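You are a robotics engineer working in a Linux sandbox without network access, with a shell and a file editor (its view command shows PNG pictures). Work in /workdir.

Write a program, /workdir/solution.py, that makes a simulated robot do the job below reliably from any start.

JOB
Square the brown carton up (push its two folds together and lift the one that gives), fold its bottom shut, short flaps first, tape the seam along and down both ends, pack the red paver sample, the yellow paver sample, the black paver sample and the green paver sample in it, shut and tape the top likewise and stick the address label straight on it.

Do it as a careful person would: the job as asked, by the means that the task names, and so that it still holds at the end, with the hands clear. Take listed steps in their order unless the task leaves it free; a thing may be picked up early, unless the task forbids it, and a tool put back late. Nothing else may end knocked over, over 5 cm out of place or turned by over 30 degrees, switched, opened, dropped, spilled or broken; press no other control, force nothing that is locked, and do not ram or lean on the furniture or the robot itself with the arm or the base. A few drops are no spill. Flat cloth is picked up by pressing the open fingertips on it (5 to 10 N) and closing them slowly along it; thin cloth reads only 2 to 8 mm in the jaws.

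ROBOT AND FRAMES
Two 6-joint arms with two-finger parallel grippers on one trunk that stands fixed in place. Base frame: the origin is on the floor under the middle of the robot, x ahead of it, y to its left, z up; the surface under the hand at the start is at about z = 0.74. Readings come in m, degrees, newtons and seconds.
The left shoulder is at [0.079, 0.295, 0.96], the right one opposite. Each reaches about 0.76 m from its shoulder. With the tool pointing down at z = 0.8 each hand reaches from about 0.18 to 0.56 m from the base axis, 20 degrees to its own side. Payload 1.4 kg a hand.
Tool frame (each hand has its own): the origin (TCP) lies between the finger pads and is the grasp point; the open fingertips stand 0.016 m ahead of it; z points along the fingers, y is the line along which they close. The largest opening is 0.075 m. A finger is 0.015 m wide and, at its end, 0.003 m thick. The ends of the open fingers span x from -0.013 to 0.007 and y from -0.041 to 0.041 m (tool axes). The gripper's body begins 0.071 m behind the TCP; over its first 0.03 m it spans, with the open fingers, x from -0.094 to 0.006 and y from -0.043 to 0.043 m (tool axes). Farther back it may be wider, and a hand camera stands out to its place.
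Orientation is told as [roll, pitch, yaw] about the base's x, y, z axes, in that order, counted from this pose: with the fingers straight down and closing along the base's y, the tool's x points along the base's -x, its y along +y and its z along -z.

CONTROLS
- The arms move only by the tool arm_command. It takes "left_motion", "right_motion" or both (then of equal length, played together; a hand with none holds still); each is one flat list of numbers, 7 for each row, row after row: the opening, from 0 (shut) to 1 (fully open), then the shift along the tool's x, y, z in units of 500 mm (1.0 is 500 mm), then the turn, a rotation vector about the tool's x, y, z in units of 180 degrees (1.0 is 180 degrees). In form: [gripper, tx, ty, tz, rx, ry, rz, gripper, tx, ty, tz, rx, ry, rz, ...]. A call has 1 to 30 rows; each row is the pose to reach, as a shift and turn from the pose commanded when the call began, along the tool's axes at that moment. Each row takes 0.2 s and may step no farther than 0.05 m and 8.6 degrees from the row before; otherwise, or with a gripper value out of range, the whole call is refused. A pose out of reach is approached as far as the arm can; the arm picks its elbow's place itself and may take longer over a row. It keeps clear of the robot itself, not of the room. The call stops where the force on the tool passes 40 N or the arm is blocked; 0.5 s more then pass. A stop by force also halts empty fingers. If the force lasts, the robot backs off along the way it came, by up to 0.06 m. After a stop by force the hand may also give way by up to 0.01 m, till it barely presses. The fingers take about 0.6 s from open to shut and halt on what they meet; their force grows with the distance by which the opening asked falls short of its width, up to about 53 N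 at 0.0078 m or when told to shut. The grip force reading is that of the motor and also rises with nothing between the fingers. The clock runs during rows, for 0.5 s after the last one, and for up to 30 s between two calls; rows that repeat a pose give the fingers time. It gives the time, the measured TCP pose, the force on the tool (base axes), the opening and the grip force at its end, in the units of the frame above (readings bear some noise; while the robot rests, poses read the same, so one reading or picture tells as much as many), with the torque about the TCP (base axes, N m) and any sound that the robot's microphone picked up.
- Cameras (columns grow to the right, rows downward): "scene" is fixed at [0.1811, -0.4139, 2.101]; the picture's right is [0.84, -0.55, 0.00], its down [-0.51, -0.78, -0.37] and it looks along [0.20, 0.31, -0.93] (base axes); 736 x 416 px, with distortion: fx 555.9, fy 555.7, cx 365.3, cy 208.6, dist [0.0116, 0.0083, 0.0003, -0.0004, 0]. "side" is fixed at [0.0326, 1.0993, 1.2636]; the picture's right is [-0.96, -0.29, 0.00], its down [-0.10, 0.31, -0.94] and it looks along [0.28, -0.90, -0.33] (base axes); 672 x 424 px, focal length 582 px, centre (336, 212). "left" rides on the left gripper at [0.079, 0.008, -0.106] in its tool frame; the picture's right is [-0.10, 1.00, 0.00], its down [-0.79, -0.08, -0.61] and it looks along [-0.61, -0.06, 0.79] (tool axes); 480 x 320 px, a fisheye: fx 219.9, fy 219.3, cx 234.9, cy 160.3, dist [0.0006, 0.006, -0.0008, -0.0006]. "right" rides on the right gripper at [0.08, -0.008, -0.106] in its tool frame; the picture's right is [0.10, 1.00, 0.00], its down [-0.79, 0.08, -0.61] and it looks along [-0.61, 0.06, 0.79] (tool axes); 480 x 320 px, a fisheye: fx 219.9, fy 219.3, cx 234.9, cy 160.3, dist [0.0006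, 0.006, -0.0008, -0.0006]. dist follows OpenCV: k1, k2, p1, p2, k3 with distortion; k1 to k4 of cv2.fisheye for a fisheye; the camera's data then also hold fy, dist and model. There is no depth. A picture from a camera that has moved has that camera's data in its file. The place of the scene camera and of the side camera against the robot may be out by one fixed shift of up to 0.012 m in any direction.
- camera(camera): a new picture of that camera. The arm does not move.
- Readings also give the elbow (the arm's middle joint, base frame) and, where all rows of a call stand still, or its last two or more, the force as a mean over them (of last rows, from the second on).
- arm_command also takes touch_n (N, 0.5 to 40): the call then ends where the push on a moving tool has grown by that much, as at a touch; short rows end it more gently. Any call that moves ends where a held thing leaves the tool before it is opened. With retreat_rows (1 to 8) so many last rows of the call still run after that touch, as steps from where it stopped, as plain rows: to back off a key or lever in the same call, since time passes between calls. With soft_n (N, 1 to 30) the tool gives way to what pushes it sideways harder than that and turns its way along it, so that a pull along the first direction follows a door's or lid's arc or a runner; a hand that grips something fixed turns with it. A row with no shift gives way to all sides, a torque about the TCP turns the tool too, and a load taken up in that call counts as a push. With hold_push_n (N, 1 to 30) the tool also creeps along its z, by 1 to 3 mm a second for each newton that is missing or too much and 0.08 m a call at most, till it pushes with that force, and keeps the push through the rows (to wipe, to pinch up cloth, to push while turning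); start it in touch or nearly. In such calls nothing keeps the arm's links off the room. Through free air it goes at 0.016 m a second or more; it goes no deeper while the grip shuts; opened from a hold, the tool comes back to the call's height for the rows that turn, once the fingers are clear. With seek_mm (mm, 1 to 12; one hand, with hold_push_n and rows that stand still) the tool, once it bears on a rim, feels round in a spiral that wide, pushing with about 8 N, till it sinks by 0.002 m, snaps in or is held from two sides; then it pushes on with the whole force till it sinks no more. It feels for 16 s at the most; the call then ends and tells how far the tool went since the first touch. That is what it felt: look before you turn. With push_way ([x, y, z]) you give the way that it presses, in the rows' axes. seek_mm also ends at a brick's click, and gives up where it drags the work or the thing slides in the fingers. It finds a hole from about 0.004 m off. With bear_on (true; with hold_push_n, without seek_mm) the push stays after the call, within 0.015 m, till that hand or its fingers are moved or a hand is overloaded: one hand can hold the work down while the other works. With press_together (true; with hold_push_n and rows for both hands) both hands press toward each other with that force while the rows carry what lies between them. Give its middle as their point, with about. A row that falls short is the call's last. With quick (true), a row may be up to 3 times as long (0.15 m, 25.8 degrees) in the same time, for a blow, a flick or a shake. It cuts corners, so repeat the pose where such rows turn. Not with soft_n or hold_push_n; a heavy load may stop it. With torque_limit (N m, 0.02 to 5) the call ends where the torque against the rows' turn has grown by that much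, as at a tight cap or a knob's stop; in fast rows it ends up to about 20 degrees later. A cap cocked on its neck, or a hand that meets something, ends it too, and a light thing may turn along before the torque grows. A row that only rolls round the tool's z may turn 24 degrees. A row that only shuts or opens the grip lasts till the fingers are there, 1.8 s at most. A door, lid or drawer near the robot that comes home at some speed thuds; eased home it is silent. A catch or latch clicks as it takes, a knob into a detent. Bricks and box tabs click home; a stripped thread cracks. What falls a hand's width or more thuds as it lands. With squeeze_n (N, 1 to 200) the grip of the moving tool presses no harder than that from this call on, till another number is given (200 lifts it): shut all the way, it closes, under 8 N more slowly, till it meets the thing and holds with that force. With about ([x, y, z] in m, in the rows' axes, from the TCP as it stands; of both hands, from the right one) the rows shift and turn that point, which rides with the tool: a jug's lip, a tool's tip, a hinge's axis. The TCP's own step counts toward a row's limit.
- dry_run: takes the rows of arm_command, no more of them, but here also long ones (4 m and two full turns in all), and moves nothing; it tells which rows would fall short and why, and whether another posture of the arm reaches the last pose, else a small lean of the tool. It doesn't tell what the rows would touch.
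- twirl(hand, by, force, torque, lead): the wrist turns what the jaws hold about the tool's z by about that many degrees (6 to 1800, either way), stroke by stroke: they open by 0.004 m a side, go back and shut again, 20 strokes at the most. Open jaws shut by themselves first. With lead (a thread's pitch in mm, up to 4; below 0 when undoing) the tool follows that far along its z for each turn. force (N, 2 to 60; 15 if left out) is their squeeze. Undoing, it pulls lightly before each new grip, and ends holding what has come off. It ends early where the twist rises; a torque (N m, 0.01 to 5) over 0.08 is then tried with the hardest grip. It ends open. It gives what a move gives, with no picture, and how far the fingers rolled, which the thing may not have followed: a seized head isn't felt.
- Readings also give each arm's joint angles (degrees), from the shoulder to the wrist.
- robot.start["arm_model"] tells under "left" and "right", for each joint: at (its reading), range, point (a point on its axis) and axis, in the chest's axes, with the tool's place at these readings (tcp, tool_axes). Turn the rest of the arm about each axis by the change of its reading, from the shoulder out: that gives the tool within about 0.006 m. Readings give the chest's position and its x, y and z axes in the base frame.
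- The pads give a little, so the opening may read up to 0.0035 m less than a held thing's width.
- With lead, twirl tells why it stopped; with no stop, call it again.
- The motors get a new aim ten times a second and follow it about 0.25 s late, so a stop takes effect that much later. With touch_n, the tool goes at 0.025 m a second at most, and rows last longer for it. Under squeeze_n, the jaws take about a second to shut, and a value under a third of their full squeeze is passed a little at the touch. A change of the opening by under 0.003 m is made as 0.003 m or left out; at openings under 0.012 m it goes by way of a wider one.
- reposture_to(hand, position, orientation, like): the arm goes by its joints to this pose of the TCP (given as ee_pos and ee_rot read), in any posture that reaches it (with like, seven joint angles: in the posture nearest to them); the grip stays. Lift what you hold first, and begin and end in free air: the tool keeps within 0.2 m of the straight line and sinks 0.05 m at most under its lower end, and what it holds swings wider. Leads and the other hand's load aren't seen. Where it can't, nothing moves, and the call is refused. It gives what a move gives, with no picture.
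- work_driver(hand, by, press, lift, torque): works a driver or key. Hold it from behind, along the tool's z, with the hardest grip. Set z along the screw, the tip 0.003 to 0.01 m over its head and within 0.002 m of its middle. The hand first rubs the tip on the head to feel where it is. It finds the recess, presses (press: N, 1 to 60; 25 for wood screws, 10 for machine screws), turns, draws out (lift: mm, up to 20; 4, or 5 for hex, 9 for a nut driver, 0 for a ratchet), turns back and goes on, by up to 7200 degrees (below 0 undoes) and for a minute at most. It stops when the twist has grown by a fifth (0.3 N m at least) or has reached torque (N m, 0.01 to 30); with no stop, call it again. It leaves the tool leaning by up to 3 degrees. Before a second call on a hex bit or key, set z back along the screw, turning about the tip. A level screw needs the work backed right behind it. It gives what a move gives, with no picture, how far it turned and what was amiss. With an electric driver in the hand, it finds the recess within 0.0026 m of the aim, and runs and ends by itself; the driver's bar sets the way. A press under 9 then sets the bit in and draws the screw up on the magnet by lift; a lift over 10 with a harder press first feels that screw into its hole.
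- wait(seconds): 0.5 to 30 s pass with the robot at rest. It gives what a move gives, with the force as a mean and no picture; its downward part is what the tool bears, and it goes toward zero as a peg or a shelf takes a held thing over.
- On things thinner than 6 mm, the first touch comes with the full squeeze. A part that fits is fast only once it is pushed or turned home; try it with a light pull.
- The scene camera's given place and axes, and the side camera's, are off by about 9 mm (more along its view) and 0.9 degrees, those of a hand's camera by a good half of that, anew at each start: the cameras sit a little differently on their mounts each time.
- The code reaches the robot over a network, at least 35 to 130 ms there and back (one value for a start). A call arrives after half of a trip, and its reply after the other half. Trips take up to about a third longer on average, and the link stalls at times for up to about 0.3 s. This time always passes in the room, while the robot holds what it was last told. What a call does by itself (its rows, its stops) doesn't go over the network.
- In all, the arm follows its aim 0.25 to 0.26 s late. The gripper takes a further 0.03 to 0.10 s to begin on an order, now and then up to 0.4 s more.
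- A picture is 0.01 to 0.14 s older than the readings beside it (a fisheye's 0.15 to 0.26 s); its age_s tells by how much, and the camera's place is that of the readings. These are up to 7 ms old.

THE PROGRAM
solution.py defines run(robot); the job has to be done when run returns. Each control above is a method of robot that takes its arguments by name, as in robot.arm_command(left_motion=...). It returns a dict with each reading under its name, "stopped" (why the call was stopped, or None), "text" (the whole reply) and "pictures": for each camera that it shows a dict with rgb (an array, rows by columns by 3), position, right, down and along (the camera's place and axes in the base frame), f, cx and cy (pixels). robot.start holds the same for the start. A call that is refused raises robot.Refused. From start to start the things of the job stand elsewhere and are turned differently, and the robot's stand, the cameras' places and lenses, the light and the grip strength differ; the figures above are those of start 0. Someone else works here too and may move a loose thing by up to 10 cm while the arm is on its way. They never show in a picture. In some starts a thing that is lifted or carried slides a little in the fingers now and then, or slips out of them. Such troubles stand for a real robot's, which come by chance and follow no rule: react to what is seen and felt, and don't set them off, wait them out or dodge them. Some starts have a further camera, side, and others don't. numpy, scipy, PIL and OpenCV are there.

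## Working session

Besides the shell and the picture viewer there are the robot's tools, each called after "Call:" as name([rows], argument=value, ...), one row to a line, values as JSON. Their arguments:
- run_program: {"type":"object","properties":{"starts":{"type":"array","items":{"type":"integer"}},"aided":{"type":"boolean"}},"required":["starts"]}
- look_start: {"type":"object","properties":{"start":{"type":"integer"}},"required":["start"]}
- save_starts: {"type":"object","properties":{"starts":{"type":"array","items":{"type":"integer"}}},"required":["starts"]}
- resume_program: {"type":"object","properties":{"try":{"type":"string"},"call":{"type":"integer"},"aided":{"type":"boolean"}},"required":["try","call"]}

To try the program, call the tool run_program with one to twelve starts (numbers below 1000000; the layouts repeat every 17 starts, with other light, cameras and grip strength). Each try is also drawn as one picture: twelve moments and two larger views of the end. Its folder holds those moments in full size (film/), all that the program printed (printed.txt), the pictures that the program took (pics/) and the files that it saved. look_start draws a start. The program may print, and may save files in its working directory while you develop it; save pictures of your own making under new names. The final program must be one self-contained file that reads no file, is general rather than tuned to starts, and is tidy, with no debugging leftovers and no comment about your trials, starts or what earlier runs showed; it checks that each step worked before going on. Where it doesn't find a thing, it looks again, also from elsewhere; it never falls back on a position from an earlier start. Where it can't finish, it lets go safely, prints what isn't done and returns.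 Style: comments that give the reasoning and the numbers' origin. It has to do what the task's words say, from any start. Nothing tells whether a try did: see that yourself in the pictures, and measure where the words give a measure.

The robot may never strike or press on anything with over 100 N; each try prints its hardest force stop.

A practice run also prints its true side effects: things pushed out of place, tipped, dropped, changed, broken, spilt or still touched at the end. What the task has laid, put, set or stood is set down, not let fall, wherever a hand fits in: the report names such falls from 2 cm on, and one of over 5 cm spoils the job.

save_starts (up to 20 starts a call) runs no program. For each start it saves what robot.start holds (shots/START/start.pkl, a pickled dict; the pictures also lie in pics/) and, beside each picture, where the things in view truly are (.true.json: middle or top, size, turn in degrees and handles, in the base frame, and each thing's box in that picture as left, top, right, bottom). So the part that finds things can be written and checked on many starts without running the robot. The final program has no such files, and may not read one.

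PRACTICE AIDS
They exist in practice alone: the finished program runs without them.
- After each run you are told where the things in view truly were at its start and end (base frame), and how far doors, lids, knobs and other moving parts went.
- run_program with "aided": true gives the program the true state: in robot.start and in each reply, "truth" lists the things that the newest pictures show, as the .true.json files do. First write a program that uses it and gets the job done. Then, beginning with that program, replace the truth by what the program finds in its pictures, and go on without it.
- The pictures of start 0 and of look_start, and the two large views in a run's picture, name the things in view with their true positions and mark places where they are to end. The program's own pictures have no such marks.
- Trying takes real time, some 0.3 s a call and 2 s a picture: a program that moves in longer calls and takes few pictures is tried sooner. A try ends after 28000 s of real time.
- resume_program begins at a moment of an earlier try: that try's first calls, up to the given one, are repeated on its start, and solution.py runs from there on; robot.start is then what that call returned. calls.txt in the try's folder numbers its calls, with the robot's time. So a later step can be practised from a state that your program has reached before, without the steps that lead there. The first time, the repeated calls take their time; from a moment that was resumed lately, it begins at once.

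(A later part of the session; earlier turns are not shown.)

```bash
cd /workdir; cat dev/job.py
```

```text
from see import *

PAVERS = ('red', 'yellow', 'black', 'green')
# Colour, shape and the turns at which to search for each loose thing.
THINGS = {'label': ('white', LABEL, range(-64, 65, 8)), 'carton': ('card', FLAT, range(-150, 30, 5)), 'gun': ('gun', GUN, range(-60, 100, 6)),
          **{name: (name, PAVER, range(0, 180, 12)) for name in PAVERS}}
LOOKOUTS = [vec(j, 0, 100, 76, 90, 0) for j in (-40, 0, 30)]
BOTTOM, TOP = 0.171, 0.098
ALL_UP = dict.fromkeys(SIDES, 0)
TIP_END = brick((-0.0105, 0.0045), (-0.003, 0.003), (0.016,)) - TIP

ROLLER = Pose((0, 0, 0.029))
GRIPS_A = [ROLLER @ Pose((-0.21, 0.033, -0.004), aim(0, dip)) for dip in (85, 75, 65, 55)]
GRIP_B = ROLLER @ Pose((-0.178, 0.033, -0.004), rot(Y, -20) @ rot(Z, 180) @ DOWN)
GUN_UP = np.column_stack([-Z, X, -Y])


def block(T, x, y, z):
    low, high = np.transpose([x, y, z])
    return T @ Pose((low + high) / 2), (high - low) / 2


def outline(x, y):
    """A rectangle on the table as small balls."""
    return np.array([(a, b, 0.004, 0.0) for a in np.linspace(*x, 13) for b in np.linspace(*y, 9)])


def gap_to(balls, blocks):
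    return min(from_block(balls, T, half).min() for T, half in blocks)


def best(options, score):
    scores = [score(o) for o in options]
    return options[int(np.argmax(scores))], max(scores)


def heading(arm, point):
    d = point - arm.kin.base
    return np.degrees(np.arctan2(d[1], d[0]))


def slid(P, spot, shift):
    """Where a paver ends that is dragged by a spot of it; its friction acts at a mean radius of 0.0235 m."""
    for _ in range(5):
        r = P.R @ spot
        P = P.turned(Z, np.degrees(np.cross(r, shift / 5)[2] / (0.0235 ** 2 + r @ r)), P @ spot).shifted(shift / 5)
    return P


def fold_poses(F):
    """Hands at the two folds of the flat carton F, as functions of the way out from the fold, the height and the pushes inward and down."""
    def left(out, up=0.001, f=0, down=0):
        return pushing(F @ tip_at((-0.114 - out, 0, up), aim(0, 52, -90)), F.R @ vec(f, 0, -down), TIP)

    def right(out, up=0.003, f=0, down=0):
        return pushing(F @ tip_at((0.265 + out, 0, up), aim(90, 68)), F.R @ vec(-f, 0, -down), TIP)
    return left, right


def vee(F, corner, f=0, out=0.0, up=0.0):
    """Open jaws astride the carton's upper right edge, the tube being opened to that corner angle."""
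    R, a = rot(Y, 18) @ aim(90, 68), np.radians(corner)
    edge = vec(0.113 + 0.15 * np.cos(a) + out, 0, 0.008 + 0.15 * np.sin(a) + up)
    finger = min((R @ vec(-0.003, y, 0.015) for y in (-0.031, 0.031)), key=lambda p: p[0])
    return pushing(F @ Pose(edge - 0.06 * X - finger, R), F.R @ vec(-1.5 * (f > 0), 0, -f), TIP)


def tipping(start, end, tilt, pitch, bend=None, lift=0.0):
    """Hand on the upper bottom flap while the tube goes over from lying at start to standing at end."""
    a = np.radians(tilt)
    middle = start.toward(end, tilt / 90).shifted(0, 0, 0.077 * np.cos(a) + 0.123 * np.sin(a) + lift)
    flap = rot(X, -(pitch - tilt if bend is None else bend)) @ vec(0, -0.055, 0)
    return middle @ Pose(rot(X, -tilt) @ (vec(-0.035, -0.048, 0.075) + flap), rot(X, -pitch) @ rot(Z, -50) @ aim(90, 0, 90))


TIPPING = ((15, 42, 0), (30, 55, 0.005), (45, 66, 0.01), (60, 77, 0.01), (75, 88, 0.015), (90, 97, 0.025), (90, 90, 0.006))


def on_edge(arm, F, spot, style, out=0.0):
    """Shut fingertips on the table at an edge of the flat carton; spot is (point, inward), style is aim() counted from the arm's heading."""
    p, n = F @ spot[0], F.R @ spot[1]
    R = aim(heading(arm, p) + style[0], *style[1:])
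    end = TIP_END @ R.T
    return tip_at(p - n * ((end @ n).max() + out) - Z * end[:, 2].min(), R)


def above(T, share=1.0):
    """Up from a grip, and a little back along the fingers."""
    return T.along(0, 0, -0.045 * share).shifted(0, 0, 0.025 * share)


def in_box(B, side, y, z, tilt, dip):
    return B @ Pose((0.058, side * y, z), rot(X, side * tilt) @ aim(0, dip))


class Job:
    def __init__(self, robot):
        self.rig = Rig(robot)
        self.at, self.green, self.held = {}, {}, {}
        self.box, self.H, self.bulk, self.gun_home = None, BOTTOM, None, None

    # ---- Seeing ----

    def balls(self):
        return np.concatenate([np.c_[C[0], r] for C, r in (body_balls(a, a.q + a.bend(a.q) - a.offset) for a in self.rig.arms)])

    def look(self, *arms):
        return [prepare(self.rig.look(c), self.green[c], self.balls()) for c in ('scene', *(a.side for a in arms))]

    def views(self, arms):
        """Pictures from where the hands are, and then, for as long as more are wanted, from elsewhere."""
        yield self.look(*arms)
        for q in LOOKOUTS:
            for arm in self.rig.arms:
                if arm not in self.held:
                    self.travel(arm, arm.pose_of(q))
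                    yield self.look(arm)
                    self.park(arm)

    def spot_in(self, pictures, name):
        kind, parts, turns = THINGS[name]
        skip = self.blocks_of('label')[:1] if name == 'black' else ()     # the feeder is as dark as that paver
        before = self.at.get(name)

        def allowed(xy):
            on_top = (xy[..., 0] > self.edge - 0.03) & (xy[..., 0] < self.wall + 0.05) & (xy[..., 1] < 0.4)
            return on_top & (np.linalg.norm(xy - before.p[:2], axis=-1) < 0.2) if before else on_top
        guesses = [search(pictures, kind, parts, turns, allowed, skip)]
        if before:
            near = before.gap(guesses[0])[0] < 0.012 and abs(wrap(yaw_of(before) - yaw_of(guesses[0]), 180)) < 15
            guesses = [before] + guesses * (not near)
        middle = guesses[0] @ parts[0].mean(0)
        facing = sorted(pictures, key=lambda p: p.fisheye * np.linalg.norm(p.pose.inv() @ middle - 0.2 * Z))[:3]
        found = max((fit(facing, kind, lambda: parts, guess) for guess in guesses), key=lambda f: f.area)
        if found.share > 0.7:
            self.at[name] = found.pose
        return found.share > 0.7

    def find(self, name, *arms):
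        """Look where a loose thing lies now; true if that is about where it was thought to be."""
        before = self.at.get(name)
        for i, pictures in enumerate(self.views(arms)):
            if self.spot_in(pictures, name):
                return i == 0 and before is not None and (np.array(before.gap(self.at[name])) < (0.02, 12)).all()
        raise Failed('cannot find the %s' % name)

    def see_box(self, flaps, *arms, corner=None):
        """Bring the standing box's pose up to date; flaps tells the angles of those that are not shut."""
        extra = [(flaps.get('far', 0), 4), (corner or 90, 8 if corner else 0.1)]

        def shape(far, angle):
            return standing(self.H, {**flaps, 'far': far} if flaps else {}, angle)
        T, (_, angle), share, _ = fit(self.look(*arms), 'card', shape, self.box, extra)
        if share < 0.85:
            raise Failed('the carton is not standing where it should')
        moved, self.box = self.box.gap(T)[0], T
        return angle if corner else moved

    # ---- Moving about ----

    def blocks_of(self, name):
        T = self.at[name]
        if name == 'label':     # the feeder, and the label that stands out of it
            return [block(T, (-0.036, 0.088), (-0.061, 0.061), (0, 0.075)), block(T, (-0.057, 0), (-0.038, 0.038), (0.07, 0.077))]
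        if name == 'gun':
            return [block(T, (-0.16, -0.05), (0.005, 0.115), (0, 0.058)), block(T, (-0.295, 0.012), (-0.012, 0.046), (0, 0.05))]
        points = THINGS[name][1][0]
        return [block(T, *np.transpose([points.min(0), points.max(0)]))]

    def blocks(self, *skip):
        out = [block(Pose(), (self.wall, self.wall + 0.3), (-0.9, 0.6), (0, TABLE + 0.2))]
        out += [b for name in self.at if name not in skip for b in self.blocks_of(name)]
        return out + ([block(self.box, *self.bulk)] if self.box and 'box' not in skip else [])

    def travel(self, arm, T, *then, v=0.1, skip=()):
        arm.bias = np.zeros(6)
        if travel(self.rig, arm, T, self.blocks(*skip), *then, v=v):
            raise Failed('the %s hand ran into something' % arm.side)

    def park(self, arm):
        if arm.goal.gap(arm.pose_of(PARK))[0] > 0.02:
            self.travel(arm, arm.pose_of(PARK))

    def box_size(self, height):
        self.bulk = ((-LONG - 0.003, LONG + 0.003), (-WIDE - 0.003, WIDE + 0.003), (0, height))

    # ---- Taking stock ----

    def survey(self):
        rig = self.rig
        rig.park()
        for a in rig.arms:
            rig.resync(a)
        taken = [(rig.look('scene'), 'scene', self.balls())]
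        for i in range(9):
            rig.move({a: a.swing(a.pose_of(vec(*SURVEY[a.side][i]))) for a in rig.arms})
            taken += [(rig.look(a.side), a.side, self.balls()) for a in rig.arms]
        rig.park()
        shots = {c: [p for p, camera, _ in taken if camera == c] for c in ('scene', 'left', 'right')}
        if calibrate(rig, shots['scene'][0], {a: shots[a.side] for a in rig.arms}) < 3:
            raise Failed('the hand cameras cannot be matched with the scene camera')
        self.green = {c: table_green(pictures) for c, pictures in shots.items()}
        pictures = [prepare(p, self.green[camera], balls) for p, camera, balls in taken]
        self.edge, self.wall = table_limits(pictures[0])
        for name in THINGS:
            if not self.spot_in([pictures[0]] + (shots['right'] if name == 'gun' else []), name):
                self.find(name)

    def choose_places(self):
        """Where the box is to stand, and where the flat carton is to lie to be opened."""
        L, R = self.rig.arms
        fixed = self.blocks('carton', 'gun', *PAVERS)
        body = outline((-LONG, LONG), (-WIDE, WIDE)) + (0, 0, 0.07, 0)

        def standing_room(B):
            packing = [in_box(B, s, 0.036, 0.04, 16, 52) for s in (-1, 1)] + [in_box(B, 1, 0, 0.225, 0, 46)]
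            return (min(gap_to(placed(B, body), fixed) / 0.06, (B.p[0] - self.edge - 0.085) / 0.025, ease(L, packing, [], 12))
                    - 3 * np.linalg.norm(B.p[:2] - (0.405, -0.115)))
        self.spot = best([on_table(x, y, -52) for x in np.arange(0.365, 0.44, 0.01) for y in np.arange(-0.2, -0.04, 0.01)], standing_room)[0]
        spots = [on_table(x, y, yaw) for x in np.arange(0.33, 0.48, 0.02) for y in np.arange(-0.21, -0.06, 0.02) for yaw in (-90, -80, -70, -60)]
        self.flat_spot = best(spots, lambda F: self.opening_room(F, fixed) - 1.5 * F.gap(self.at['carton'])[0] - abs(yaw_of(F) + 78) / 150)[0]

    def opening_room(self, F, blocks):
        """How easily (1 at best) the flat carton is opened and stood up where it lies at F."""
        L, R = self.rig.arms
        leaning = outline((-0.19, 0.26), (-0.124, 0.124)) + (0, 0, 0.07, 0)      # bent over, the tube leans 0.08 m beyond its left fold
        room = min(gap_to(placed(F, leaning), blocks) / 0.02, ((F @ (0.26 * X))[0] - self.edge) / 0.08, ((F @ (-0.11 * X))[0] - self.edge) / 0.05)
        if room < 0.2:
            return room - 9
        left, right = fold_poses(F)
        lifting = [tipping(F, self.spot, *pose) for pose in ((0, 30, 0), (0, 30), (45, 66))]
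        return min(room, ease(L, [left(0.025), left(0)] + lifting, blocks), ease(R, [right(0), vee(F, 40), vee(F, 148)], blocks))

    def carton_way(self):
        """Poses of the flat carton from where it lies to its spot: sliding first, turning first or both at once, whichever has more room."""
        middle = Pose((0.075, 0, 0))
        a, b = self.at['carton'] @ middle, self.flat_spot @ middle
        fixed, sheet = self.blocks('carton', 'gun', *PAVERS), outline((-0.11, 0.26), (-0.124, 0.124))
        vias = [a.toward(b, 0.5), Pose(b.p, a.R), Pose(a.p, b.R), Pose(b.p - 0.03 * X, a.R)]
        ways = [[T @ middle.inv() for T in [a] + through(a, (via, b), 0.1, 30)] for via in vias]
        return best(ways, lambda way: sum(min(gap_to(placed(F, sheet), fixed) - 0.015, 0) for F in way[1:]) - 1e-4 * len(way))[0]

    # ---- Picking and placing ----

    def take(self, arm, name, choose):
        """Pick a thing up; choose() gives the grip in the thing's frame and the opening. Returns the grip."""
        rig = self.rig
        widths, mass, middle, balls = (((0.022,), 0.4, vec(-0.12, 0.045, 0.029), placed(ROLLER, GUN_BALLS)) if name == 'gun' else
                                       ((0.045, 0.035), 0.27, 0.0175 * Z, np.array([(x, 0, 0.0175, 0.03) for x in (-0.02, 0.02)])))
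        for _ in range(5):
            grip, arm.opening, easy = choose()
            if easy < 0.1:
                raise Upset('the %s hand has no room to take the %s' % (arm.side, name))
            self.travel(arm, above(self.at[name] @ grip))
            if not self.find(name, arm):
                continue
            T = self.at[name] @ grip
            rig.go(arm, above(T, 0.75), v=0.1)
            rig.trim(arm)
            if arm.at.p[2] - arm.goal.p[2] < 0.012:
                rig.go(arm, T, v=0.08)
            if arm.at.p[2] - T.p[2] < 0.012:
                rig.trim(arm)
                rig.grip(arm, 0, rows=4)
                if min(abs(arm.width - w) for w in widths) < 0.004:
                    arm.load, arm.carried, arm.bias = (mass, grip.inv() @ middle), placed(grip.inv(), balls), np.zeros(6)
                    self.held[arm] = name, grip
                    self.came_from = self.at.pop(name)
                    rig.go(arm, T.shifted(0, 0, 0.012), above(T), v=0.1)
                    return grip
            rig.grip(arm, 1.0)
            rig.go(arm, above(T, 1.2), v=0.1)
            self.find(name, arm)
        raise Failed('cannot get hold of the %s' % name)

    def release(self, arm, opening):
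        name, grip = self.held.pop(arm)
        T = arm.goal @ grip.inv()
        self.at[name] = on_table(*T.p[:2], yaw_of(T))
        arm.load, arm.carried, arm.bias = (0.0, 0 * Z), np.zeros((0, 4)), np.zeros(6)
        self.rig.grip(arm, opening, rows=4)

    def put(self, arm, place):
        name, grip = self.held[arm]
        T = place @ grip
        self.travel(arm, above(T))
        self.rig.trim(arm)
        self.rig.go(arm, T.shifted(0, 0, 0.012), T.shifted(0, 0, -0.002), v=0.06)
        self.release(arm, 0.7 if name == 'gun' else 0.85)
        self.rig.go(arm, above(T, 1.1), v=0.12)
        self.find(name, arm)

    def carrying(self, action, *args):
        """Do something that carries a thing; where that slips out of the fingers, look for it and begin anew."""
        for _ in range(3):
            try:
                return action(*args)
            except Upset:
                for arm, (name, _) in list(self.held.items()):
                    self.release(arm, 0.85)
                    self.park(arm)
                    self.find(name)
        return action(*args)

    def paver_grip(self, arm, name, dips, P=None):
        """The easiest grip across a paver, its opening and how easy it is."""
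        P, blocks, before = P or self.at[name], self.blocks(name), arm.opening

        def easy(option):
            azimuth, dip, arm.opening = option
< truncated lines 311-581 >
...n_flap('right', angle, self.H, radius, 0.033, aim(120, 56, 22), off)
        return self.on_box(T.along(0, -0.0375 * self.rig.right.opening, 0), f * inward)

    def pinch_flap(self, side, look):
        """The left hand takes a standing long flap near its left end; look() brings the box's pose up to date."""
        rig, L = self.rig, self.rig.left
        for _ in range(3):
            look()
            L.opening = 0.7
            self.travel(L, self.on_box(pinch(side, 0, self.H, 0.11)), self.on_box(pinch(side, 0, self.H)), skip=('box',))
            rig.grip(L, 0)
            if L.width > 0.0015:
                return
            rig.grip(L, 0.7)
            rig.go(L, self.on_box(pinch(side, 0, self.H, 0.12)))
        raise Failed('the left hand misses the %s flap' % side)

    def fold_right_flap(self):
        """The left hand holds the near flap. The right flap, going in between the long ones, squares the tube."""
        rig, (L, R), H, F, hold = self.rig, self.rig.arms, self.H, self.at_flap, self.over_right_wall

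        def look():
            corner = np.radians(self.see_box({**ALL_UP, 'far': -5 * (H == BOTTOM)}, L, corner=self.corner if H == BOTTOM else 88))
            self.box = self.box.along(-WIDE * np.cos(corner), WIDE * (1 - np.sin(corner)), 0)
        L.opening = 0.7
        self.travel(L, self.on_box(pinch('near', 0, H, 0.12)))
        self.pinch_flap('near', look)
        # Pushed close to the near wall, the flap bends before the tube shears too far.
        push, R.opening = aim(120, 60, 25), 0
        for more in (0, 1, 2):
            self.travel(R, F('right', 0, 0.056, -0.054, push, off=0.04), F('right', 0, 0.056, -0.054, push, off=0.022), v=0.06)
            rig.trim(R)
            way = ((0, 0.056, -0.056, 0), (10, 0.056, -0.056, 2.5), (20, 0.056, -0.054, 5 + more), (35, 0.055, -0.048, 4.5 + more))
            rig.go(R, *[F('right', a, r, y, push, f) for a, r, y, f in way], v=0.04)
            if R.miss < 0.02:
                rig.go(R, F('right', 55, 0.052, -0.04, push, 3.5 + more), F('right', 72, 0.052, -0.036, push, 3.5 + more), v=0.05)
            bent = R.miss < 0.02
            rig.go(R, F('right', 45, 0.055, -0.04, push), F('right', 20 * bent, 0.06, -0.04, push, off=0.018), v=0.1)
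            if bent:
                break
        else:
            raise Failed('the right short flap does not bend')
        R.opening = 0.95
        rig.go(R, hold(20, 0.06, 0, 0.02), hold(30, 0.054, 0, 0.012), v=0.1)
        for more in (0, 1, 2):
            rig.go(R, hold(40, 0.05, 1), hold(60, 0.048, 3 + more), hold(80, 0.045, 4 + more), hold(), v=0.06)
            if R.at.p[2] - R.goal.p[2] < 0.008:
                break
            rig.go(R, hold(60, 0.05, 0), v=0.06)
        else:
            raise Failed('the right short flap jams')
        R.opening = 0.62
        rig.go(R, hold(f=5.5))
        rig.grip(L, 0.3)
        rig.go(L, self.on_box(pinch('near', 0, H, 0.11)), v=0.12)

    def fold_left_flap(self):
        """Crease the left flap against the right hand's brace, in line with it lest the box turn; it springs half way back."""
        rig, (L, R), F = self.rig, self.rig.arms, self.at_flap
        push, held, L.opening = aim(-14, 54, 80), R.goal, 0
        rig.go(L, F('left', 0, 0.11, 0.02, push, off=0.035), v=0.12)
        for more in (0, 1, 2):
            self.see_box({**ALL_UP, 'right': 105})
            rig.go(L, F('left', 0, 0.057, 0.03, push, off=0.03), F('left', 0, 0.057, 0.03, push, off=0.018), v=0.1)
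            rig.trim(L)
            for a, r, f in ((10, 0.057, 2.5), (22, 0.057, 5), (36, 0.056, 5), (55, 0.052, 4), (80, 0.046, 4.5), (107, 0.042, 6)):
                brace = (f + more) * max(np.cos(np.radians(a)), 0) * self.box.R[:, 0]
                rig.both((F('left', a, r, 0.03, push, f + more), pushing(held, -held.bears[0] - brace, TIP)), v=0.04)
                if L.miss > 0.02:
                    break
            else:
                rig.go(L, *[F('left', a, 0.045, 0.03, push) for a in (80, 55)], F('left', 50, 0.045, 0.03, push).shifted(0, 0, 0.07), v=0.1)
                return
            rig.both((F('left', 0, 0.06, 0.03, push, off=0.035), held), v=0.08)
        raise Failed('the left short flap does not bend')

    def fold_short_flaps(self):
        self.fold_right_flap()
        self.fold_left_flap()

    def fold_long_flaps(self):
        rig, (L, R), H, P, hold = self.rig, self.rig.arms, self.H, self.on_box, self.over_right_wall
        L.opening = 0.45
        rig.go(L, P(fork(H, 0, 0.11)), v=0.12)
        self.see_box({**ALL_UP, 'right': 105, 'left': 55}, L)
        rig.go(L, P(fork(H, 0, 0.10)), P(fork(H, 0, 0.055)), v=0.08)
        rig.grip(L, 0.17)
        rig.go(L, P(fork(H, 0, 0.02), -2 * Z), P(fork(H, 0), -5 * Z), v=0.05)
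        if L.miss > 0.02:
            raise Failed('the left short flap does not go down')
        rig.go(L, P(fork(H, 25), -6 * Z), P(fork(H, 48), -7 * Z), w=15)
        if L.miss > 0.025:
            raise Failed('the near flap jams')

        def near(angle, f=0, off=0.004):
            """A flat hand meets the flap with the tip's rough corner, so it can press straight down and leave the light box in place."""
            return P(on_flap('near', angle, H, 0.054, 0.045, aim(112, 40), off)[0], (0, 0.2 * f, -f))
        R.opening = 0.85
        rig.go(R, hold(85, 0.045, 0), hold(85, 0.045, 0).shifted(0, 0, 0.03), P(tip_at((0.085, 0.02, H + 0.1), aim(115, 45, 6))), v=0.12)
        R.opening = 0
        rig.both((P(fork(H, 52, 0.002), -8 * Z), near(45).shifted(0, 0, 0.06)), (P(fork(H, 64, 0.008), -9 * Z), near(50, off=0.025)), v=0.12, w=15)
        rig.trim(R)
        rig.both((P(fork(H, 64, 0.008), -9 * Z), near(55)), (P(fork(H, 66, 0.009), -7 * Z), near(58, 6)), (P(fork(H, 70, 0.013), -3 * Z), near(67, 9)), v=0.04)
        # The least rub would drag the box, so the outer finger moves well off before the left hand leaves.
        L.opening = 0.38
        out = fork(H, 68, 0.016).along(0, -0.008, 0)
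        rig.go(L, P(out), P(out.along(0, 0, -0.07)), P(fork(H, 45, 0.03).along(0, 0, -0.09)), v=0.06)
        rig.go(R, near(80, 10), near(92, 13), v=0.04)
        if R.miss > 0.018:
            raise Failed('the near flap does not go down')

        def far(angle, radius=0.05, f=0):
            return P(pinch('far', angle, H, radius), -f * Z, 0 * Z)
        L.opening = 0.7
        rig.go(L, L.goal.shifted(0, 0, 0.04), far(0, 0.12), v=0.12)
        self.see_box({'far': -3}, L)
        rig.go(L, far(0, 0.11), far(0), v=0.12)
        rig.grip(L, 0)
        if L.width < 0.0015:
            raise Failed('the left hand missed the far flap')
        rig.go(L, *[far(a, f=3) for a in (10, 30, 50, 70)], w=18)
        if L.miss > 0.025:
            raise Failed('the far flap jams')
        rig.go(L, far(50), far(37))
        rig.grip(L, 0.3)
        rig.go(L, far(37, 0.11))
        L.opening = 0.6

        def astride(y, rise, sideways=0, f=0):
            return P(straddle(H, y, rise), vec(0, -sideways, -f))
        rig.go(L, astride(0.022, 0.085), astride(0.022, 0.055), v=0.1)
        rig.go(L, astride(0.018, 0.042, 1.5, 2), astride(0.004, 0.025, 2.5, 6), astride(0, 0.01, 1, 9), astride(0, 0, 0, 12), v=0.04)
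        rig.move({R: R.line(R.goal.along(0, 0, -0.08), v=0.1), L: L.line(astride(0, 0, 0, 17))})
        if abs(L.at.p[2] - L.goal.p[2]) > 0.015:
            raise Failed('the long flaps do not lie flat')
        self.box_size(H + 0.006)

    def shut(self):
        self.fold_short_flaps()
        self.fold_long_flaps()

    # ---- Taping ----

    def tape(self):
        rig, (L, R), H = self.rig, self.rig.arms, self.H
        grip = ROLLER.inv() @ self.take(R, 'gun', lambda: (GRIP_B, 0.7, 1))

        def gun(x, z, lean, fx=0.0, fz=0.0):
            return self.on_box(Pose((x, 0, H + z), rot(Y, -lean) @ GUN_UP) @ grip, (fx, 0, fz), grip.inv().p)

        def lay(*poses):
            rig.heard = ''
            rig.go(R, *poses, v=0.04)
            return 'rip' in rig.heard
        self.travel(R, gun(0.165, -0.034, 3))
        self.see_box({}, R)
        rig.go(R, gun(0.145, -0.034, 3), v=0.05)
        rig.trim(R)
        laid = [lay(gun(0.127, -0.034, 3), gun(0.124, -0.034, 3, -5.5), gun(0.124, -0.01, 3, -5.5, 0.5))]
        laid += [lay(gun(0.123, 0.002, 5, -4, 1), gun(0.12, 0.011, 8, -2, 0.5), gun(0.111, 0.015, 10, -1, -2), gun(0.1, 0.013, 15, -0.5, -7), gun(0.02, 0.013, 15, -0.5, -7))]
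        rig.go(L, Pose(L.goal.p, L.goal.R), L.goal.along(0, 0, -0.05), v=0.08)
        steady = tip_at((-0.09, 0.063, H + 0.005), aim(-45, 22, -85))
        if H == BOTTOM:     # the empty box would slide from the roller at the last wall
            L.opening = 0
            self.travel(L, self.on_box(steady.shifted(0, 0, 0.03)), self.on_box(steady), self.on_box(steady, -12 * Z), v=0.05)
        else:
            self.park(L)
        laid += [lay(gun(0, 0.013, 20, -0.5, -6.5), gun(-0.1, 0.013, 36, -0.5, -6.5))]
        rig.go(R, gun(-0.108, 0.014, 37, 0, -1), gun(-0.132, 0.012, 40), gun(-0.134, -0.016, 45), v=0.04)
        laid += [lay(gun(-0.124, -0.016, 45, 2), gun(-0.122, -0.016, 45, 6), gun(-0.122, -0.04, 46, 6, -0.3))]
        rig.heard = ''
        rig.go(R, gun(-0.135, -0.04, 46), v=0.05)
        if H == BOTTOM:
            rig.go(L, self.on_box(steady), self.on_box(steady.shifted(0, 0.05, 0.03)), v=0.1)
            self.park(L)
        rig.go(R, gun(-0.22, -0.03, 40), v=0.05)
        cut = 'snap' in rig.heard
        rig.go(R, gun(-0.22, 0.05, 36), v=0.1)
        self.put(R, self.gun_spot)
        self.taped = laid, cut

    # ---- Turning over ----

    def turn_over(self):
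        """Between two fingertips below its centre of mass the box swings over by its own weight."""
        rig, (L, R) = self.rig, self.rig.arms

        def tips(B, z, out=0.0, f=0.0):
            return [pushing(B @ tip_at((s * (0.116 + out), 0.003, z), R3), B.R @ vec(-s * f, 0, 0), TIP) for s, R3 in ((-1, aim(12, 50, -95)), (1, aim(135, 40, 50)))]
        self.see_box({}, L)
        L.opening = R.opening = 0
        for arm, T in zip(rig.arms, tips(self.box, 0.093, 0.03)):
            self.travel(arm, T)
        B, end = self.box, self.spot
        rig.both(tips(B, 0.093, 0.015))
        rig.trim(L, R)
        rig.both(tips(B, 0.093, 0.002), tips(B, 0.093, 0, 8), v=0.04)
        rig.both(tips(B, 0.14, 0, 8), v=0.03)
        rig.call('wait', seconds=2)
        rig.both(tips(end, 0.14, 0, 8), v=0.06, w=15)
        rig.both(tips(end, 0.078, 0, 8), v=0.04)
        rig.both(tips(end, 0.078), tips(end, 0.08, 0.03), v=0.05)
        self.box, self.H = end, TOP
        self.box_size(TOP + FLAP)
        self.park(R)
        self.travel(L, in_box(end, 1, 0, 0.25, 0, 46).shifted(end.R @ vec(-0.1, 0, 0)))
        self.see_box(ALL_UP, L)

    # ---- Packing ----

    def pack(self, name):
        rig, L = self.rig, self.rig.left
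        layer, side = divmod(PAVERS.index(name), 2)
        side, dips = 1 - 2 * side, (52, 60, 68)
        self.find(name)
        for _ in range(3):
            if self.paver_grip(L, name, dips)[2] < 0.15:
                self.move_paver(name, placed(self.box, outline((-LONG, LONG), (-WIDE, WIDE)) + (0, 0, 0, 0.04)))
        grip = self.take(L, name, lambda: self.paver_grip(L, name, dips))
        held_dip = np.degrees(np.arcsin(-grip.R[2, 2]))
        dip = min(held_dip, 56)
        low = 0.036 + 0.035 * layer + 0.035 * np.sin(np.radians(held_dip - dip))

        def at(y, z, tilt=0, dip=dip):
            return in_box(self.box, side, y, z, tilt, dip)
        self.travel(L, at(0, 0.225, 0, 46))
        self.see_box(ALL_UP)
        rig.go(L, at(0, 0.215, 0, 46), v=0.08)
        rig.trim(L)
        rig.go(L, at(0, 0.17, 0, 50), at(0.005, 0.135, 3), at(0.036, low + 0.04, 16), v=0.08)
        rig.trim(L)
        rig.go(L, at(0.036, low, 16), v=0.05)
        self.release(L, 0.7)
        del self.at[name]
        rig.go(L, at(0.03, low + 0.04, 16), at(0.005, 0.135, 3), at(0, 0.17, 0, 50), at(0, 0.225, 0, 46), v=0.1)

    # ---- The label ----

    def label(self):
        rig, (L, R), P = self.rig, self.rig.arms, self.on_box
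        H = TOP + 0.002
        self.park(R)
        self.see_box({})
        L.opening = 0.4
        self.find('label')
        for _ in range(4):
            def at(x, up=0.0):
                return self.at['label'] @ tip_at((x, 0, 0.075 + up), aim(0, dip, roll))

            def easy(style):
                poses = [self.at['label'] @ tip_at((x, 0, z), aim(0, *style)) for x, z in ((-0.075, 0.085), (-0.038, 0.075))]
                return ease(L, poses, self.blocks('label'), 12, 0.012) - style[0] / 100 + style[1] / 1000
            dip, roll = best([(d, r) for d in (28, 36, 44, 52) for r in (90, -90)], easy)[0]
            self.travel(L, at(-0.08, 0.015))
            if self.find('label', L):
                break
        rig.go(L, at(-0.07, 0.003), v=0.05)
        rig.trim(L)
        rig.go(L, at(-0.038), v=0.05)
        rig.trim(L)
        rig.grip(L, 0, rows=5)
        rig.go(L, at(-0.038, 0.015), at(-0.05, 0.04), v=0.03)
        rig.go(L, at(-0.10, 0.10), v=0.06)
        L.carried = np.array([(0, 0, z, 0.04) for z in (0.04, 0.08)])

        def hanging(h):
            """The hand h over the top, so placed that the label's free end stays on its mark."""
            return P(tip_at((0.058 - np.sqrt(0.097 ** 2 - min(h, 0.064) ** 2), 0.032, H + h), aim(0, 28, roll)))

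        def dab(x, up=0.0, f=0.0):
            return P(tip_at((x, 0.028, H + 0.002 + up), aim(130, 55, 15)), -f * Z)
        self.travel(L, hanging(0.11))
        R.opening = 0
        self.travel(R, dab(0.11, 0.08))
        rig.go(L, hanging(0.075), v=0.06)
        rig.trim(L)
        rig.go(L, *[hanging(h) for h in (0.064, 0.055, 0.045, 0.03, 0.018, 0.006)], v=0.03)
        L.carried = np.zeros((0, 4))
        for x in (0.045, 0.015, -0.015, -0.045):
            rig.go(R, dab(x, 0.02), dab(x), dab(x, f=7), v=0.06)
            if x == 0.015:
                rig.grip(L, 0.12)
                rig.go(L, hanging(0.009).shifted(self.box.R @ vec(-0.035, 0, 0)), v=0.02)
                rig.go(L, L.goal.along(0, 0, -0.07).shifted(0, 0, 0.03))
            rig.go(R, dab(x), dab(x, 0.02), v=0.06)
        rig.go(R, dab(0.0, 0.08))

    def tidy(self):
        L, R = self.rig.arms
        self.park(L)
        self.carrying(self.move_gun, self.gun_home)
        self.park(R)

    def steps(self):
        return [('look the table over', self.survey), ('make room', self.make_room), ('square the carton up', self.square_up),
                ('stand it bottom up', self.stand_up), ('fold the bottom shut', self.shut), ('tape the bottom', self.tape),
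                ('turn the carton upright', self.turn_over), *[('pack the %s paver' % name, lambda name=name: self.carrying(self.pack, name)) for name in PAVERS],
                ('fold the top shut', self.shut), ('tape the top', self.tape), ('stick the label on', self.label), ('put the tape gun back', self.tidy)]
```

```bash
cd /workdir; sed -n 305,590p dev/job.py
```

```text
    def paver_grip(self, arm, name, dips, P=None):
        """The easiest grip across a paver, its opening and how easy it is."""
        P, blocks, before = P or self.at[name], self.blocks(name), arm.opening

        def easy(option):
            azimuth, dip, arm.opening = option
            T = P @ Pose((0, 0, 0.0255), aim(azimuth, dip))
            return ease(arm, [T, above(T)], blocks, 12, 0.008) - dip / 500 + arm.opening / 2 - 0.45
        (azimuth, dip, opening), score = best([(a, d, o) for a in (0, 180) for d in dips for o in (0.9, 0.76)], easy)
        arm.opening = before
        return Pose((0, 0, 0.0255), aim(azimuth, dip)), opening, score

    def nudge(self, name):
        """Push or pull a paver that no hand can grip, with shut fingertips, to where one can."""
        P, arms = self.at[name], self.rig.arms
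        blocks, solid = self.blocks(name), self.blocks(name, 'carton')
        foot = outline((-0.0375, 0.0375), (-0.0225, 0.0225))
        spots = [(vec(s * 0.0375, 0, 0), -s * X) for s in (-1, 1)] + [(vec(x, s * 0.0225, 0), -s * Y) for s in (-1, 1) for x in (-0.027, 0, 0.027)]
        pushes = [(spot, P.R @ rot(Z, slant) @ inward) for spot, inward in spots for slant in (-25, 0, 25)]

        def worth(push):
            end = slid(P, push[0], 0.05 * push[1])
            grip = max(self.paver_grip(a, name, (46, 60, 80), end)[2] for a in arms)
            room = min(gap_to(placed(end, foot), solid), end.p[0] - self.edge - 0.04, 0.36 - end.p[1], 0.01)
            return np.clip(grip, -1, 0.7) + 60 * room - 3 * min(np.linalg.norm(end.p - a.kin.base) for a in arms)

        def poses(arm, dip, roll, swing):
            touch = P @ spot + 0.028 * Z
            T = tip_at(touch - 0.02 * way, aim(heading(arm, touch) + swing, dip, roll))
            return [T.shifted(0, 0, 0.035), pushing(T, -6 * Z, TIP), pushing(T.shifted(0.062 * way), 4 * way - 6 * Z, TIP), T.shifted(0.055 * way + 0.04 * Z)]
        for arm in arms:
            arm.opening = 0
        styles = [(arm, dip, roll, swing) for arm in arms for dip in (28, 34, 40, 46, 55, 70) for roll in (90, -90) for swing in (0, -35, 35)]
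        for spot, way in sorted(pushes, key=worth, reverse=True):
            (arm, *style), score = best(styles, lambda o: min(ease(o[0], poses(*o), blocks, 12, 0.008), 0.8) + o[1] / 200 - abs(o[3]) / 300)
            if score > 0.6:
                break
        else:
            raise Failed('no hand can reach the %s paver' % name)
        self.park(self.rig.other(arm))
        first, *rest = poses(arm, *style)
        self.travel(arm, first, *rest, v=0.05)
        self.at[name] = slid(P, spot, 0.05 * way)
        self.park(arm)
        self.find(name)
        if 'carton' in self.at:
            self.find('carton')

    def move_paver(self, name, keep_out):
        """Put a paver where it is out of the way and easy for the left hand; the right one fetches what the left cannot."""
        L, R = self.rig.arms
        dips = (46, 52, 60, 70, 80, 90)
        for _ in range(4):
            arm = best([L, R], lambda a: self.paver_grip(a, name, dips)[2] + 0.3 * (a is L))[0]
            if self.paver_grip(arm, name, dips)[2] > 0.2:
                break
            self.nudge(name)
        self.park(self.rig.other(arm))
        scene = self.look()[0]
        other = scene.free * (1 - likeness(scene, 'table')) * (1 - likeness(scene, THINGS[name][0]))
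        others = self.blocks(name)
        grip = self.take(arm, name, lambda: self.paver_grip(arm, name, dips))
        foot = outline((-0.0375, 0.0375), (-0.0225, 0.0225))

        def fits(P):
            balls = placed(P, foot)
            room = min(gap_to(balls, others) / 0.035, (balls[:, 0].min() - self.edge) / 0.015, 1)
            if room < 0.3:
                return room - 9
            bare = 1 - 4 * scene.sample(other, placed(P, foot * (1.5, 2, 0, 1))[None, :, :3]).mean() - max(P.p[1] - 0.36, 0) * 30
            aside = min(between(balls, keep_out) / 0.02, 1) if len(keep_out) else 1
            reach = min(ease(arm, [P @ grip], others, 12, 0.008), max(ease(L, [P @ Pose(grip.p, aim(azimuth, 55))], others, 12, 0.008) for azimuth in (0, 180)))
            return min(room, bare, reach) + 0.5 * aside - np.linalg.norm(P.p[:2] - (0.4, 0.25))
        carried, opening, arm.carried, arm.opening = arm.carried, arm.opening, np.zeros((0, 4)), 0.85
        heading = yaw_of(Pose(R=grip.R @ DOWN))
        place = best([on_table(x, y, yaw - heading) for x in np.arange(0.24, 0.61, 0.02) for y in np.arange(0.0, 0.39, 0.02) for yaw in (-35, 0, 35)], fits)[0]
        arm.carried, arm.opening = carried, opening
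        self.put(arm, place)
        if arm is R:
            self.park(R)

    def make_room(self):
        """Clear the pavers off the carton's way, and lay the gun aside, turned as the grip for taping needs it."""
        L, R = self.rig.arms
        self.choose_places()
        way = self.carton_way()
        # The sheet itself, the left hand's place at the fold, and the box with its drift.
        keep_out = np.concatenate([placed(F, np.r_[outline((-0.11, 0.26), (-0.124, 0.124)) + (0, 0, 0, 0.012), [(-0.15, 0, 0, 0.04)]]) for F in way]
                                  + [placed(self.flat_spot, np.array([(-0.17, y, 0, 0.04) for y in (-0.07, 0, 0.07)])), placed(self.spot, outline((-LONG, LONG), (-WIDE, WIDE)) + (0, 0, 0, 0.04))])
        for _ in range(7):
            behind = [n for n in PAVERS if self.at[n].p[1] < 0.06]      # there the box would bar the left hand's way
            name, depth = best(PAVERS, lambda n: -gap_to(keep_out, self.blocks_of(n)) + 0.3 * (n in behind))
            if depth < 0:
                break
            self.carrying(self.move_paver, name, keep_out)
        self.park(L)
        # The right hand works at the right fold and beside the box.
        keep_out = np.concatenate([keep_out, placed(self.flat_spot, np.array([(0.3, 0, 0, 0.04)]))] + [placed(F, np.array([(0.27, 0, 0, 0.03)])) for F in way])
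        wall, gun = self.blocks(*self.at), placed(ROLLER, GUN_BALLS)

        def handy(G):
            balls = placed(G, gun)
            room = min(between(balls, keep_out) / 0.03, gap_to(balls, wall) / 0.03, (balls[:, 0].min() - self.edge + 0.05) / 0.03, (balls[:, 1].min() + 0.74) / 0.03, 1)
            return room - 9 if room < 0 else min(room, ease(R, [G @ GRIP_B, above(G @ GRIP_B, 1.1)], wall, 12), self.gun_grip(G)[1]) - abs(G.p[1] + 0.45) / 10
        self.gun_spot = best([on_table(x, y, yaw) @ Pose((0.178, -0.033, 0)) for x in np.arange(0.26, 0.48, 0.03) for y in np.arange(-0.68, -0.5, 0.025) for yaw in (25, 40, 55)], handy)[0]
        self.carrying(self.move_gun, self.gun_spot)

    def gun_grip(self, *places):
        """The steepest grip from behind that the right hand manages at all these places of the gun, and how easy it is."""
        return best(GRIPS_A, lambda g: ease(self.rig.right, [T for G in places for T in (G @ g, above(G @ g, 1.1))], [], 12) - g.R[2, 2] / 10)

    def move_gun(self, place):
        self.take(self.rig.right, 'gun', lambda: (self.gun_grip(self.at['gun'], place)[0], 0.7, 1))
        self.gun_home = self.gun_home or self.came_from
        self.put(self.rig.right, place)

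    # ---- Squaring ----

    def slide_carton(self):
        """Carry the flat carton to its spot between two fingertips, at the folds or, where those are out of reach, at the flaps' edges."""
        rig, arms = self.rig, self.rig.arms
        pairs = ([((vec(-0.11, y, 0), X), (vec(0.26, y, 0), -X)) for y in (0, -0.07, 0.07)]
                 + [((vec(x, s * 0.124, 0), -s * Y), (vec(x, -s * 0.124, 0), s * Y)) for x in (0.075, 0.0, 0.15) for s in (1, -1)])
        styles = [(a, d, r) for a in (-60, -30, 0, 30, 60) for d in (48, 60, 75) for r in (-90, -45, 0, 45, 90)]
        for a in arms:
            a.opening = 0
        for attempt in range(8):
            self.find('carton')
            way, blocks = self.carton_way(), self.blocks('carton')
            d, turn = self.at['carton'].gap(self.flat_spot)
            if d < 0.012 and turn < 4 or d < 0.06 and turn < 15 and self.opening_room(self.at['carton'], blocks) > 0.8 - 0.08 * attempt:
                return

            def stride(arm, spot, style):
                """How many poses of the way the hand can follow, plus how easily; the tip's back corner is too slick to hold."""
                worst = 1
                for i, F in enumerate(way):
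                    T, off = on_edge(arm, F, spot, style), F.R @ spot[1] * -0.018
                    push = T.R.T @ F.R @ spot[1]
                    now = min(worst, 1 + 4 * push[0], 1 + 4 * push[2], (T.p[0] - self.edge) / 0.02)
                    if now < 0.5 or (now := min(now, ease(arm, [T, T.shifted(off), T.shifted(off + 0.055 * Z)], blocks, 14, 0.012))) < 0.5:
                        return i + 0.9 * worst * (i > 0)
                    worst = now
                return len(way) + 0.9 * worst
            reach = -1
            for pair in pairs:
                option = [(spot, *best(styles, lambda s: stride(a, spot, s))) for a, spot in zip(arms, pair)]
                if min(o[2] for o in option) > reach + 0.5:
                    plan, reach = option, min(o[2] for o in option)
                if reach > len(way):
                    break
            way = way[:int(reach)]
            if len(way) < 2:
                raise Failed('the hands cannot reach two edges of the flat carton')

            def hands(F, out=0.0, up=0.0, f=None):
                poses = [on_edge(a, F, spot, style, out).shifted(0, 0, up) for a, (spot, style, _) in zip(arms, plan)]
                return poses if f is None else [a.grounded(T, f * F.R @ spot[1], 2.0) for a, T, (spot, *_) in zip(arms, poses, plan)]
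            for a, T in zip(arms, hands(way[0], 0.018, 0.05)):
                self.travel(a, T)
            if not self.find('carton', *arms) or self.at['carton'].gap(way[0])[0] > 0.008:
                continue
            if not rig.both(hands(way[0], 0.018, 0.006), hands(way[0], 0.018, f=0), hands(way[0], 0.002, f=1), *[hands(F, f=4) for F in way], v=0.06, w=15):
                rig.both(hands(way[-1], 0.002, f=0), hands(way[-1], 0.014, 0.004), v=0.06)
            rig.both([a.goal.shifted(0, 0, 0.05) for a in arms], v=0.1)
            self.at['carton'] = way[-1]
        raise Failed('cannot slide the flat carton into reach')

    def see_tube(self, F, corner, *arms):
        """Pose and corner angle of the carton that lies on its front wall, whether it is open as thought or has fallen flat."""
        pictures = self.look(*arms)
        flat = search(pictures, *THINGS['carton'], lambda xy: np.linalg.norm(xy - F.p[:2], axis=-1) < 0.2)
        fits = [fit(pictures, 'card', lying, T, [(angle, 15)]) for T, angle in ((F, corner), (F, 32), (flat, 2))]
        found = max(fits, key=lambda f: f.area)
        if found.share < 0.8:
            raise Failed('the carton is not lying where it should')
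        return found.pose, found.values[0]

    def pop(self, force):
        """Push the flat carton's folds together and lift the right one."""
        rig, (L, R) = self.rig, self.rig.arms
        for _ in range(4):
            self.slide_carton()
            left, right = fold_poses(self.at['carton'])
            self.travel(L, left(0.02, 0.06))
            self.travel(R, right(0.02, 0.06))
            if self.find('carton', L, R):
                break
        F = self.at['carton']
        left, right = fold_poses(F)

        def arc(corner, f=0):
            a = np.radians(corner)
            return right(-0.15 * (1 - np.cos(a)), 0.15 * np.sin(a) - 0.002, f)
        # The left tip has to meet the lower layer, so it is pressed on the table, and it pushes less than the right one, lest it ride up.
        rig.both((left(0.02, 0.004), right(0.02, 0.006)), (left(0.012, down=4), right(0.012, down=2)), (left(0, f=2, down=6), right(0, down=2)),
                 (left(0, f=3, down=10), right(0, f=4, down=2)), v=0.05)
        if not rig.both((left(0, f=6, down=11), right(0, 0.018, 8)), (left(0, f=0.8 * force, down=13), right(0, 0.018, force)), v=0.04):
            rig.both(*[(left(0, f=0.8 * f, down=4 + 0.4 * f), arc(a, f)) for a, f in ((5, 0.7 * force), (15, 12), (20, 7), (30, 5), (50, 3), (70, 2), (90, 2))], v=0.05)
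            rig.go(R, arc(70), arc(50), arc(35), v=0.1)
        rig.go(R, R.goal.shifted(F.R @ vec(0.03, 0, 0.03)), R.goal.shifted(F.R @ vec(0.03, 0, 0.08)), v=0.1)
        return self.see_tube(F, 32, R)

    def bend_over(self, F, corner):
        """Bend the tube well past square: a crease keeps about half of its deepest bend."""
        rig, (L, R) = self.rig, self.rig.arms
        left = fold_poses(F)[0]
        self.box, self.bulk = F, ((-0.115, 0.115 + 0.15 * np.cos(np.radians(corner))), (-0.124, 0.124), (0, 0.005 + 0.15 * np.sin(np.radians(corner))))
        self.at.pop('carton', None)
        L.opening, R.opening = 0, 0.8
        if L.goal.gap(left(0))[0] > 0.02:
            self.travel(L, left(0.035, 0.03), left(0.015, 0.004), left(0, f=2, down=4))
        self.travel(R, vee(F, corner, 0, 0.02, 0.05))
        # Past square, the right hand's weight holds the tube on the table, and the left hand has to make way.
        rig.go(R, vee(F, corner, 0, 0.02, 0.004), *[vee(F, a, up=0.002) for a in np.linspace(corner, 88, 6)], vee(F, 93, 6), vee(F, 99, 10), v=0.08)
        rig.go(L, left(0.004, 0.003), left(0.04, 0.006), left(0.156, 0.17))
        rig.go(R, vee(F, 104, 7), *[vee(F, a, 3) for a in np.linspace(110, 148, 5)], v=0.07)
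        rig.go(R, *[vee(F, a, 1) for a in (135, 120, 105)], vee(F, 92, up=0.003), vee(F, 88, 0, 0.02, 0.05), v=0.08)
        self.bulk = ((-0.115, 0.17), (-0.124, 0.124), (0, 0.155))
        self.park(R)
        return self.see_tube(F, 80, L)

    def square_up(self):
        F, corner = self.at['carton'], 0
        for attempt in range(7):
            if corner < 15:
                self.box, self.at['carton'] = None, F
                F, corner = self.pop(min(25 + 3 * attempt, 31))
            if corner < 15:
                self.rig.go(self.rig.left, self.rig.left.goal.along(0, 0, -0.025), self.rig.left.goal.along(0, 0, -0.025).shifted(0, 0, 0.04), v=0.1)
                continue
            F, corner = self.bend_over(F, corner)
            if corner > 62:
                self.box, self.corner = F, corner
                return
        raise Failed('the carton does not stay open')

    def stand_up(self):
        """Take the upper bottom flap and tip the tube over onto its top flaps, so that the bottom is up."""
        rig, L = self.rig, self.rig.left
        for _ in range(3):
            corner = self.corner
            start = self.box.along(0.075 * np.cos(np.radians(corner)), 0, 0)
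            # The near wall stays put when the short flap squares the tube, so that is what goes to the spot.
            end = self.spot.along(0.03 - WIDE * np.cos(np.radians(corner)), 0, 0)
            T = tipping(start, end, 0, 30, 0, 0.008)
            L.opening = 0.8
            self.travel(L, T.along(0, 0, -0.06), T)
            L.opening = 0.3
            rig.go(L, tipping(start, end, 0, 30, 18), v=0.05)
            L.opening = 0
            rig.go(L, tipping(start, end, 0, 30), v=0.03)
            if L.width > 0.0015:
                break
            rig.grip(L, 0.8)
            rig.go(L, T.along(0, 0, -0.08))
            self.box, self.corner = self.see_tube(self.box, corner, L)
        else:
            raise Failed('cannot get hold of the bottom flap')
        rig.go(L, *[tipping(start, end, tilt, pitch, lift=lift) for tilt, pitch, lift in TIPPING], v=0.1)
        rig.grip(L, 0.4)
        rig.go(L, L.goal.along(0, 0, -0.03).shifted(0, 0, 0.05))
        self.box, self.corner = end.along(WIDE * (np.cos(np.radians(corner)) - 0.3), 0, 0), 72
        self.box_size(BOTTOM + FLAP)

    # ---- Shutting ----

    def on_box(self, T, force=0 * Z, point=TIP):
        return pushing(self.box @ T, self.box.R @ np.asarray(force, float), point)

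    def at_flap(self, side, angle, radius, across, R, f=0, off=0.004, brace=0 * Z):
        T, inward = on_flap(side, angle, self.H, radius, across, R, off)
        return self.on_box(T, f * inward + brace)

    def over_right_wall(self, angle=103, radius=0.042, f=6, off=0.004):
        """One finger of the right hand on the right flap, the other outside the wall, where it can brace the light box."""
        T, inward = on_flap('right', angle, self.H, radius, 0.033, aim(120, 56, 22), off)
        return self.on_box(T.along(0, -0.0375 * self.rig.right.opening, 0), f * inward)

    def pinch_flap(self, side, look):
        """The left hand takes a standing long flap near its left end; look() brings the box's pose up to date."""
        rig, L = self.rig, self.rig.left
        for _ in range(3):
            look()
            L.opening = 0.7
            self.travel(L, self.on_box(pinch(side, 0, self.H, 0.11)), self.on_box(pinch(side, 0, self.H)), skip=('box',))
```

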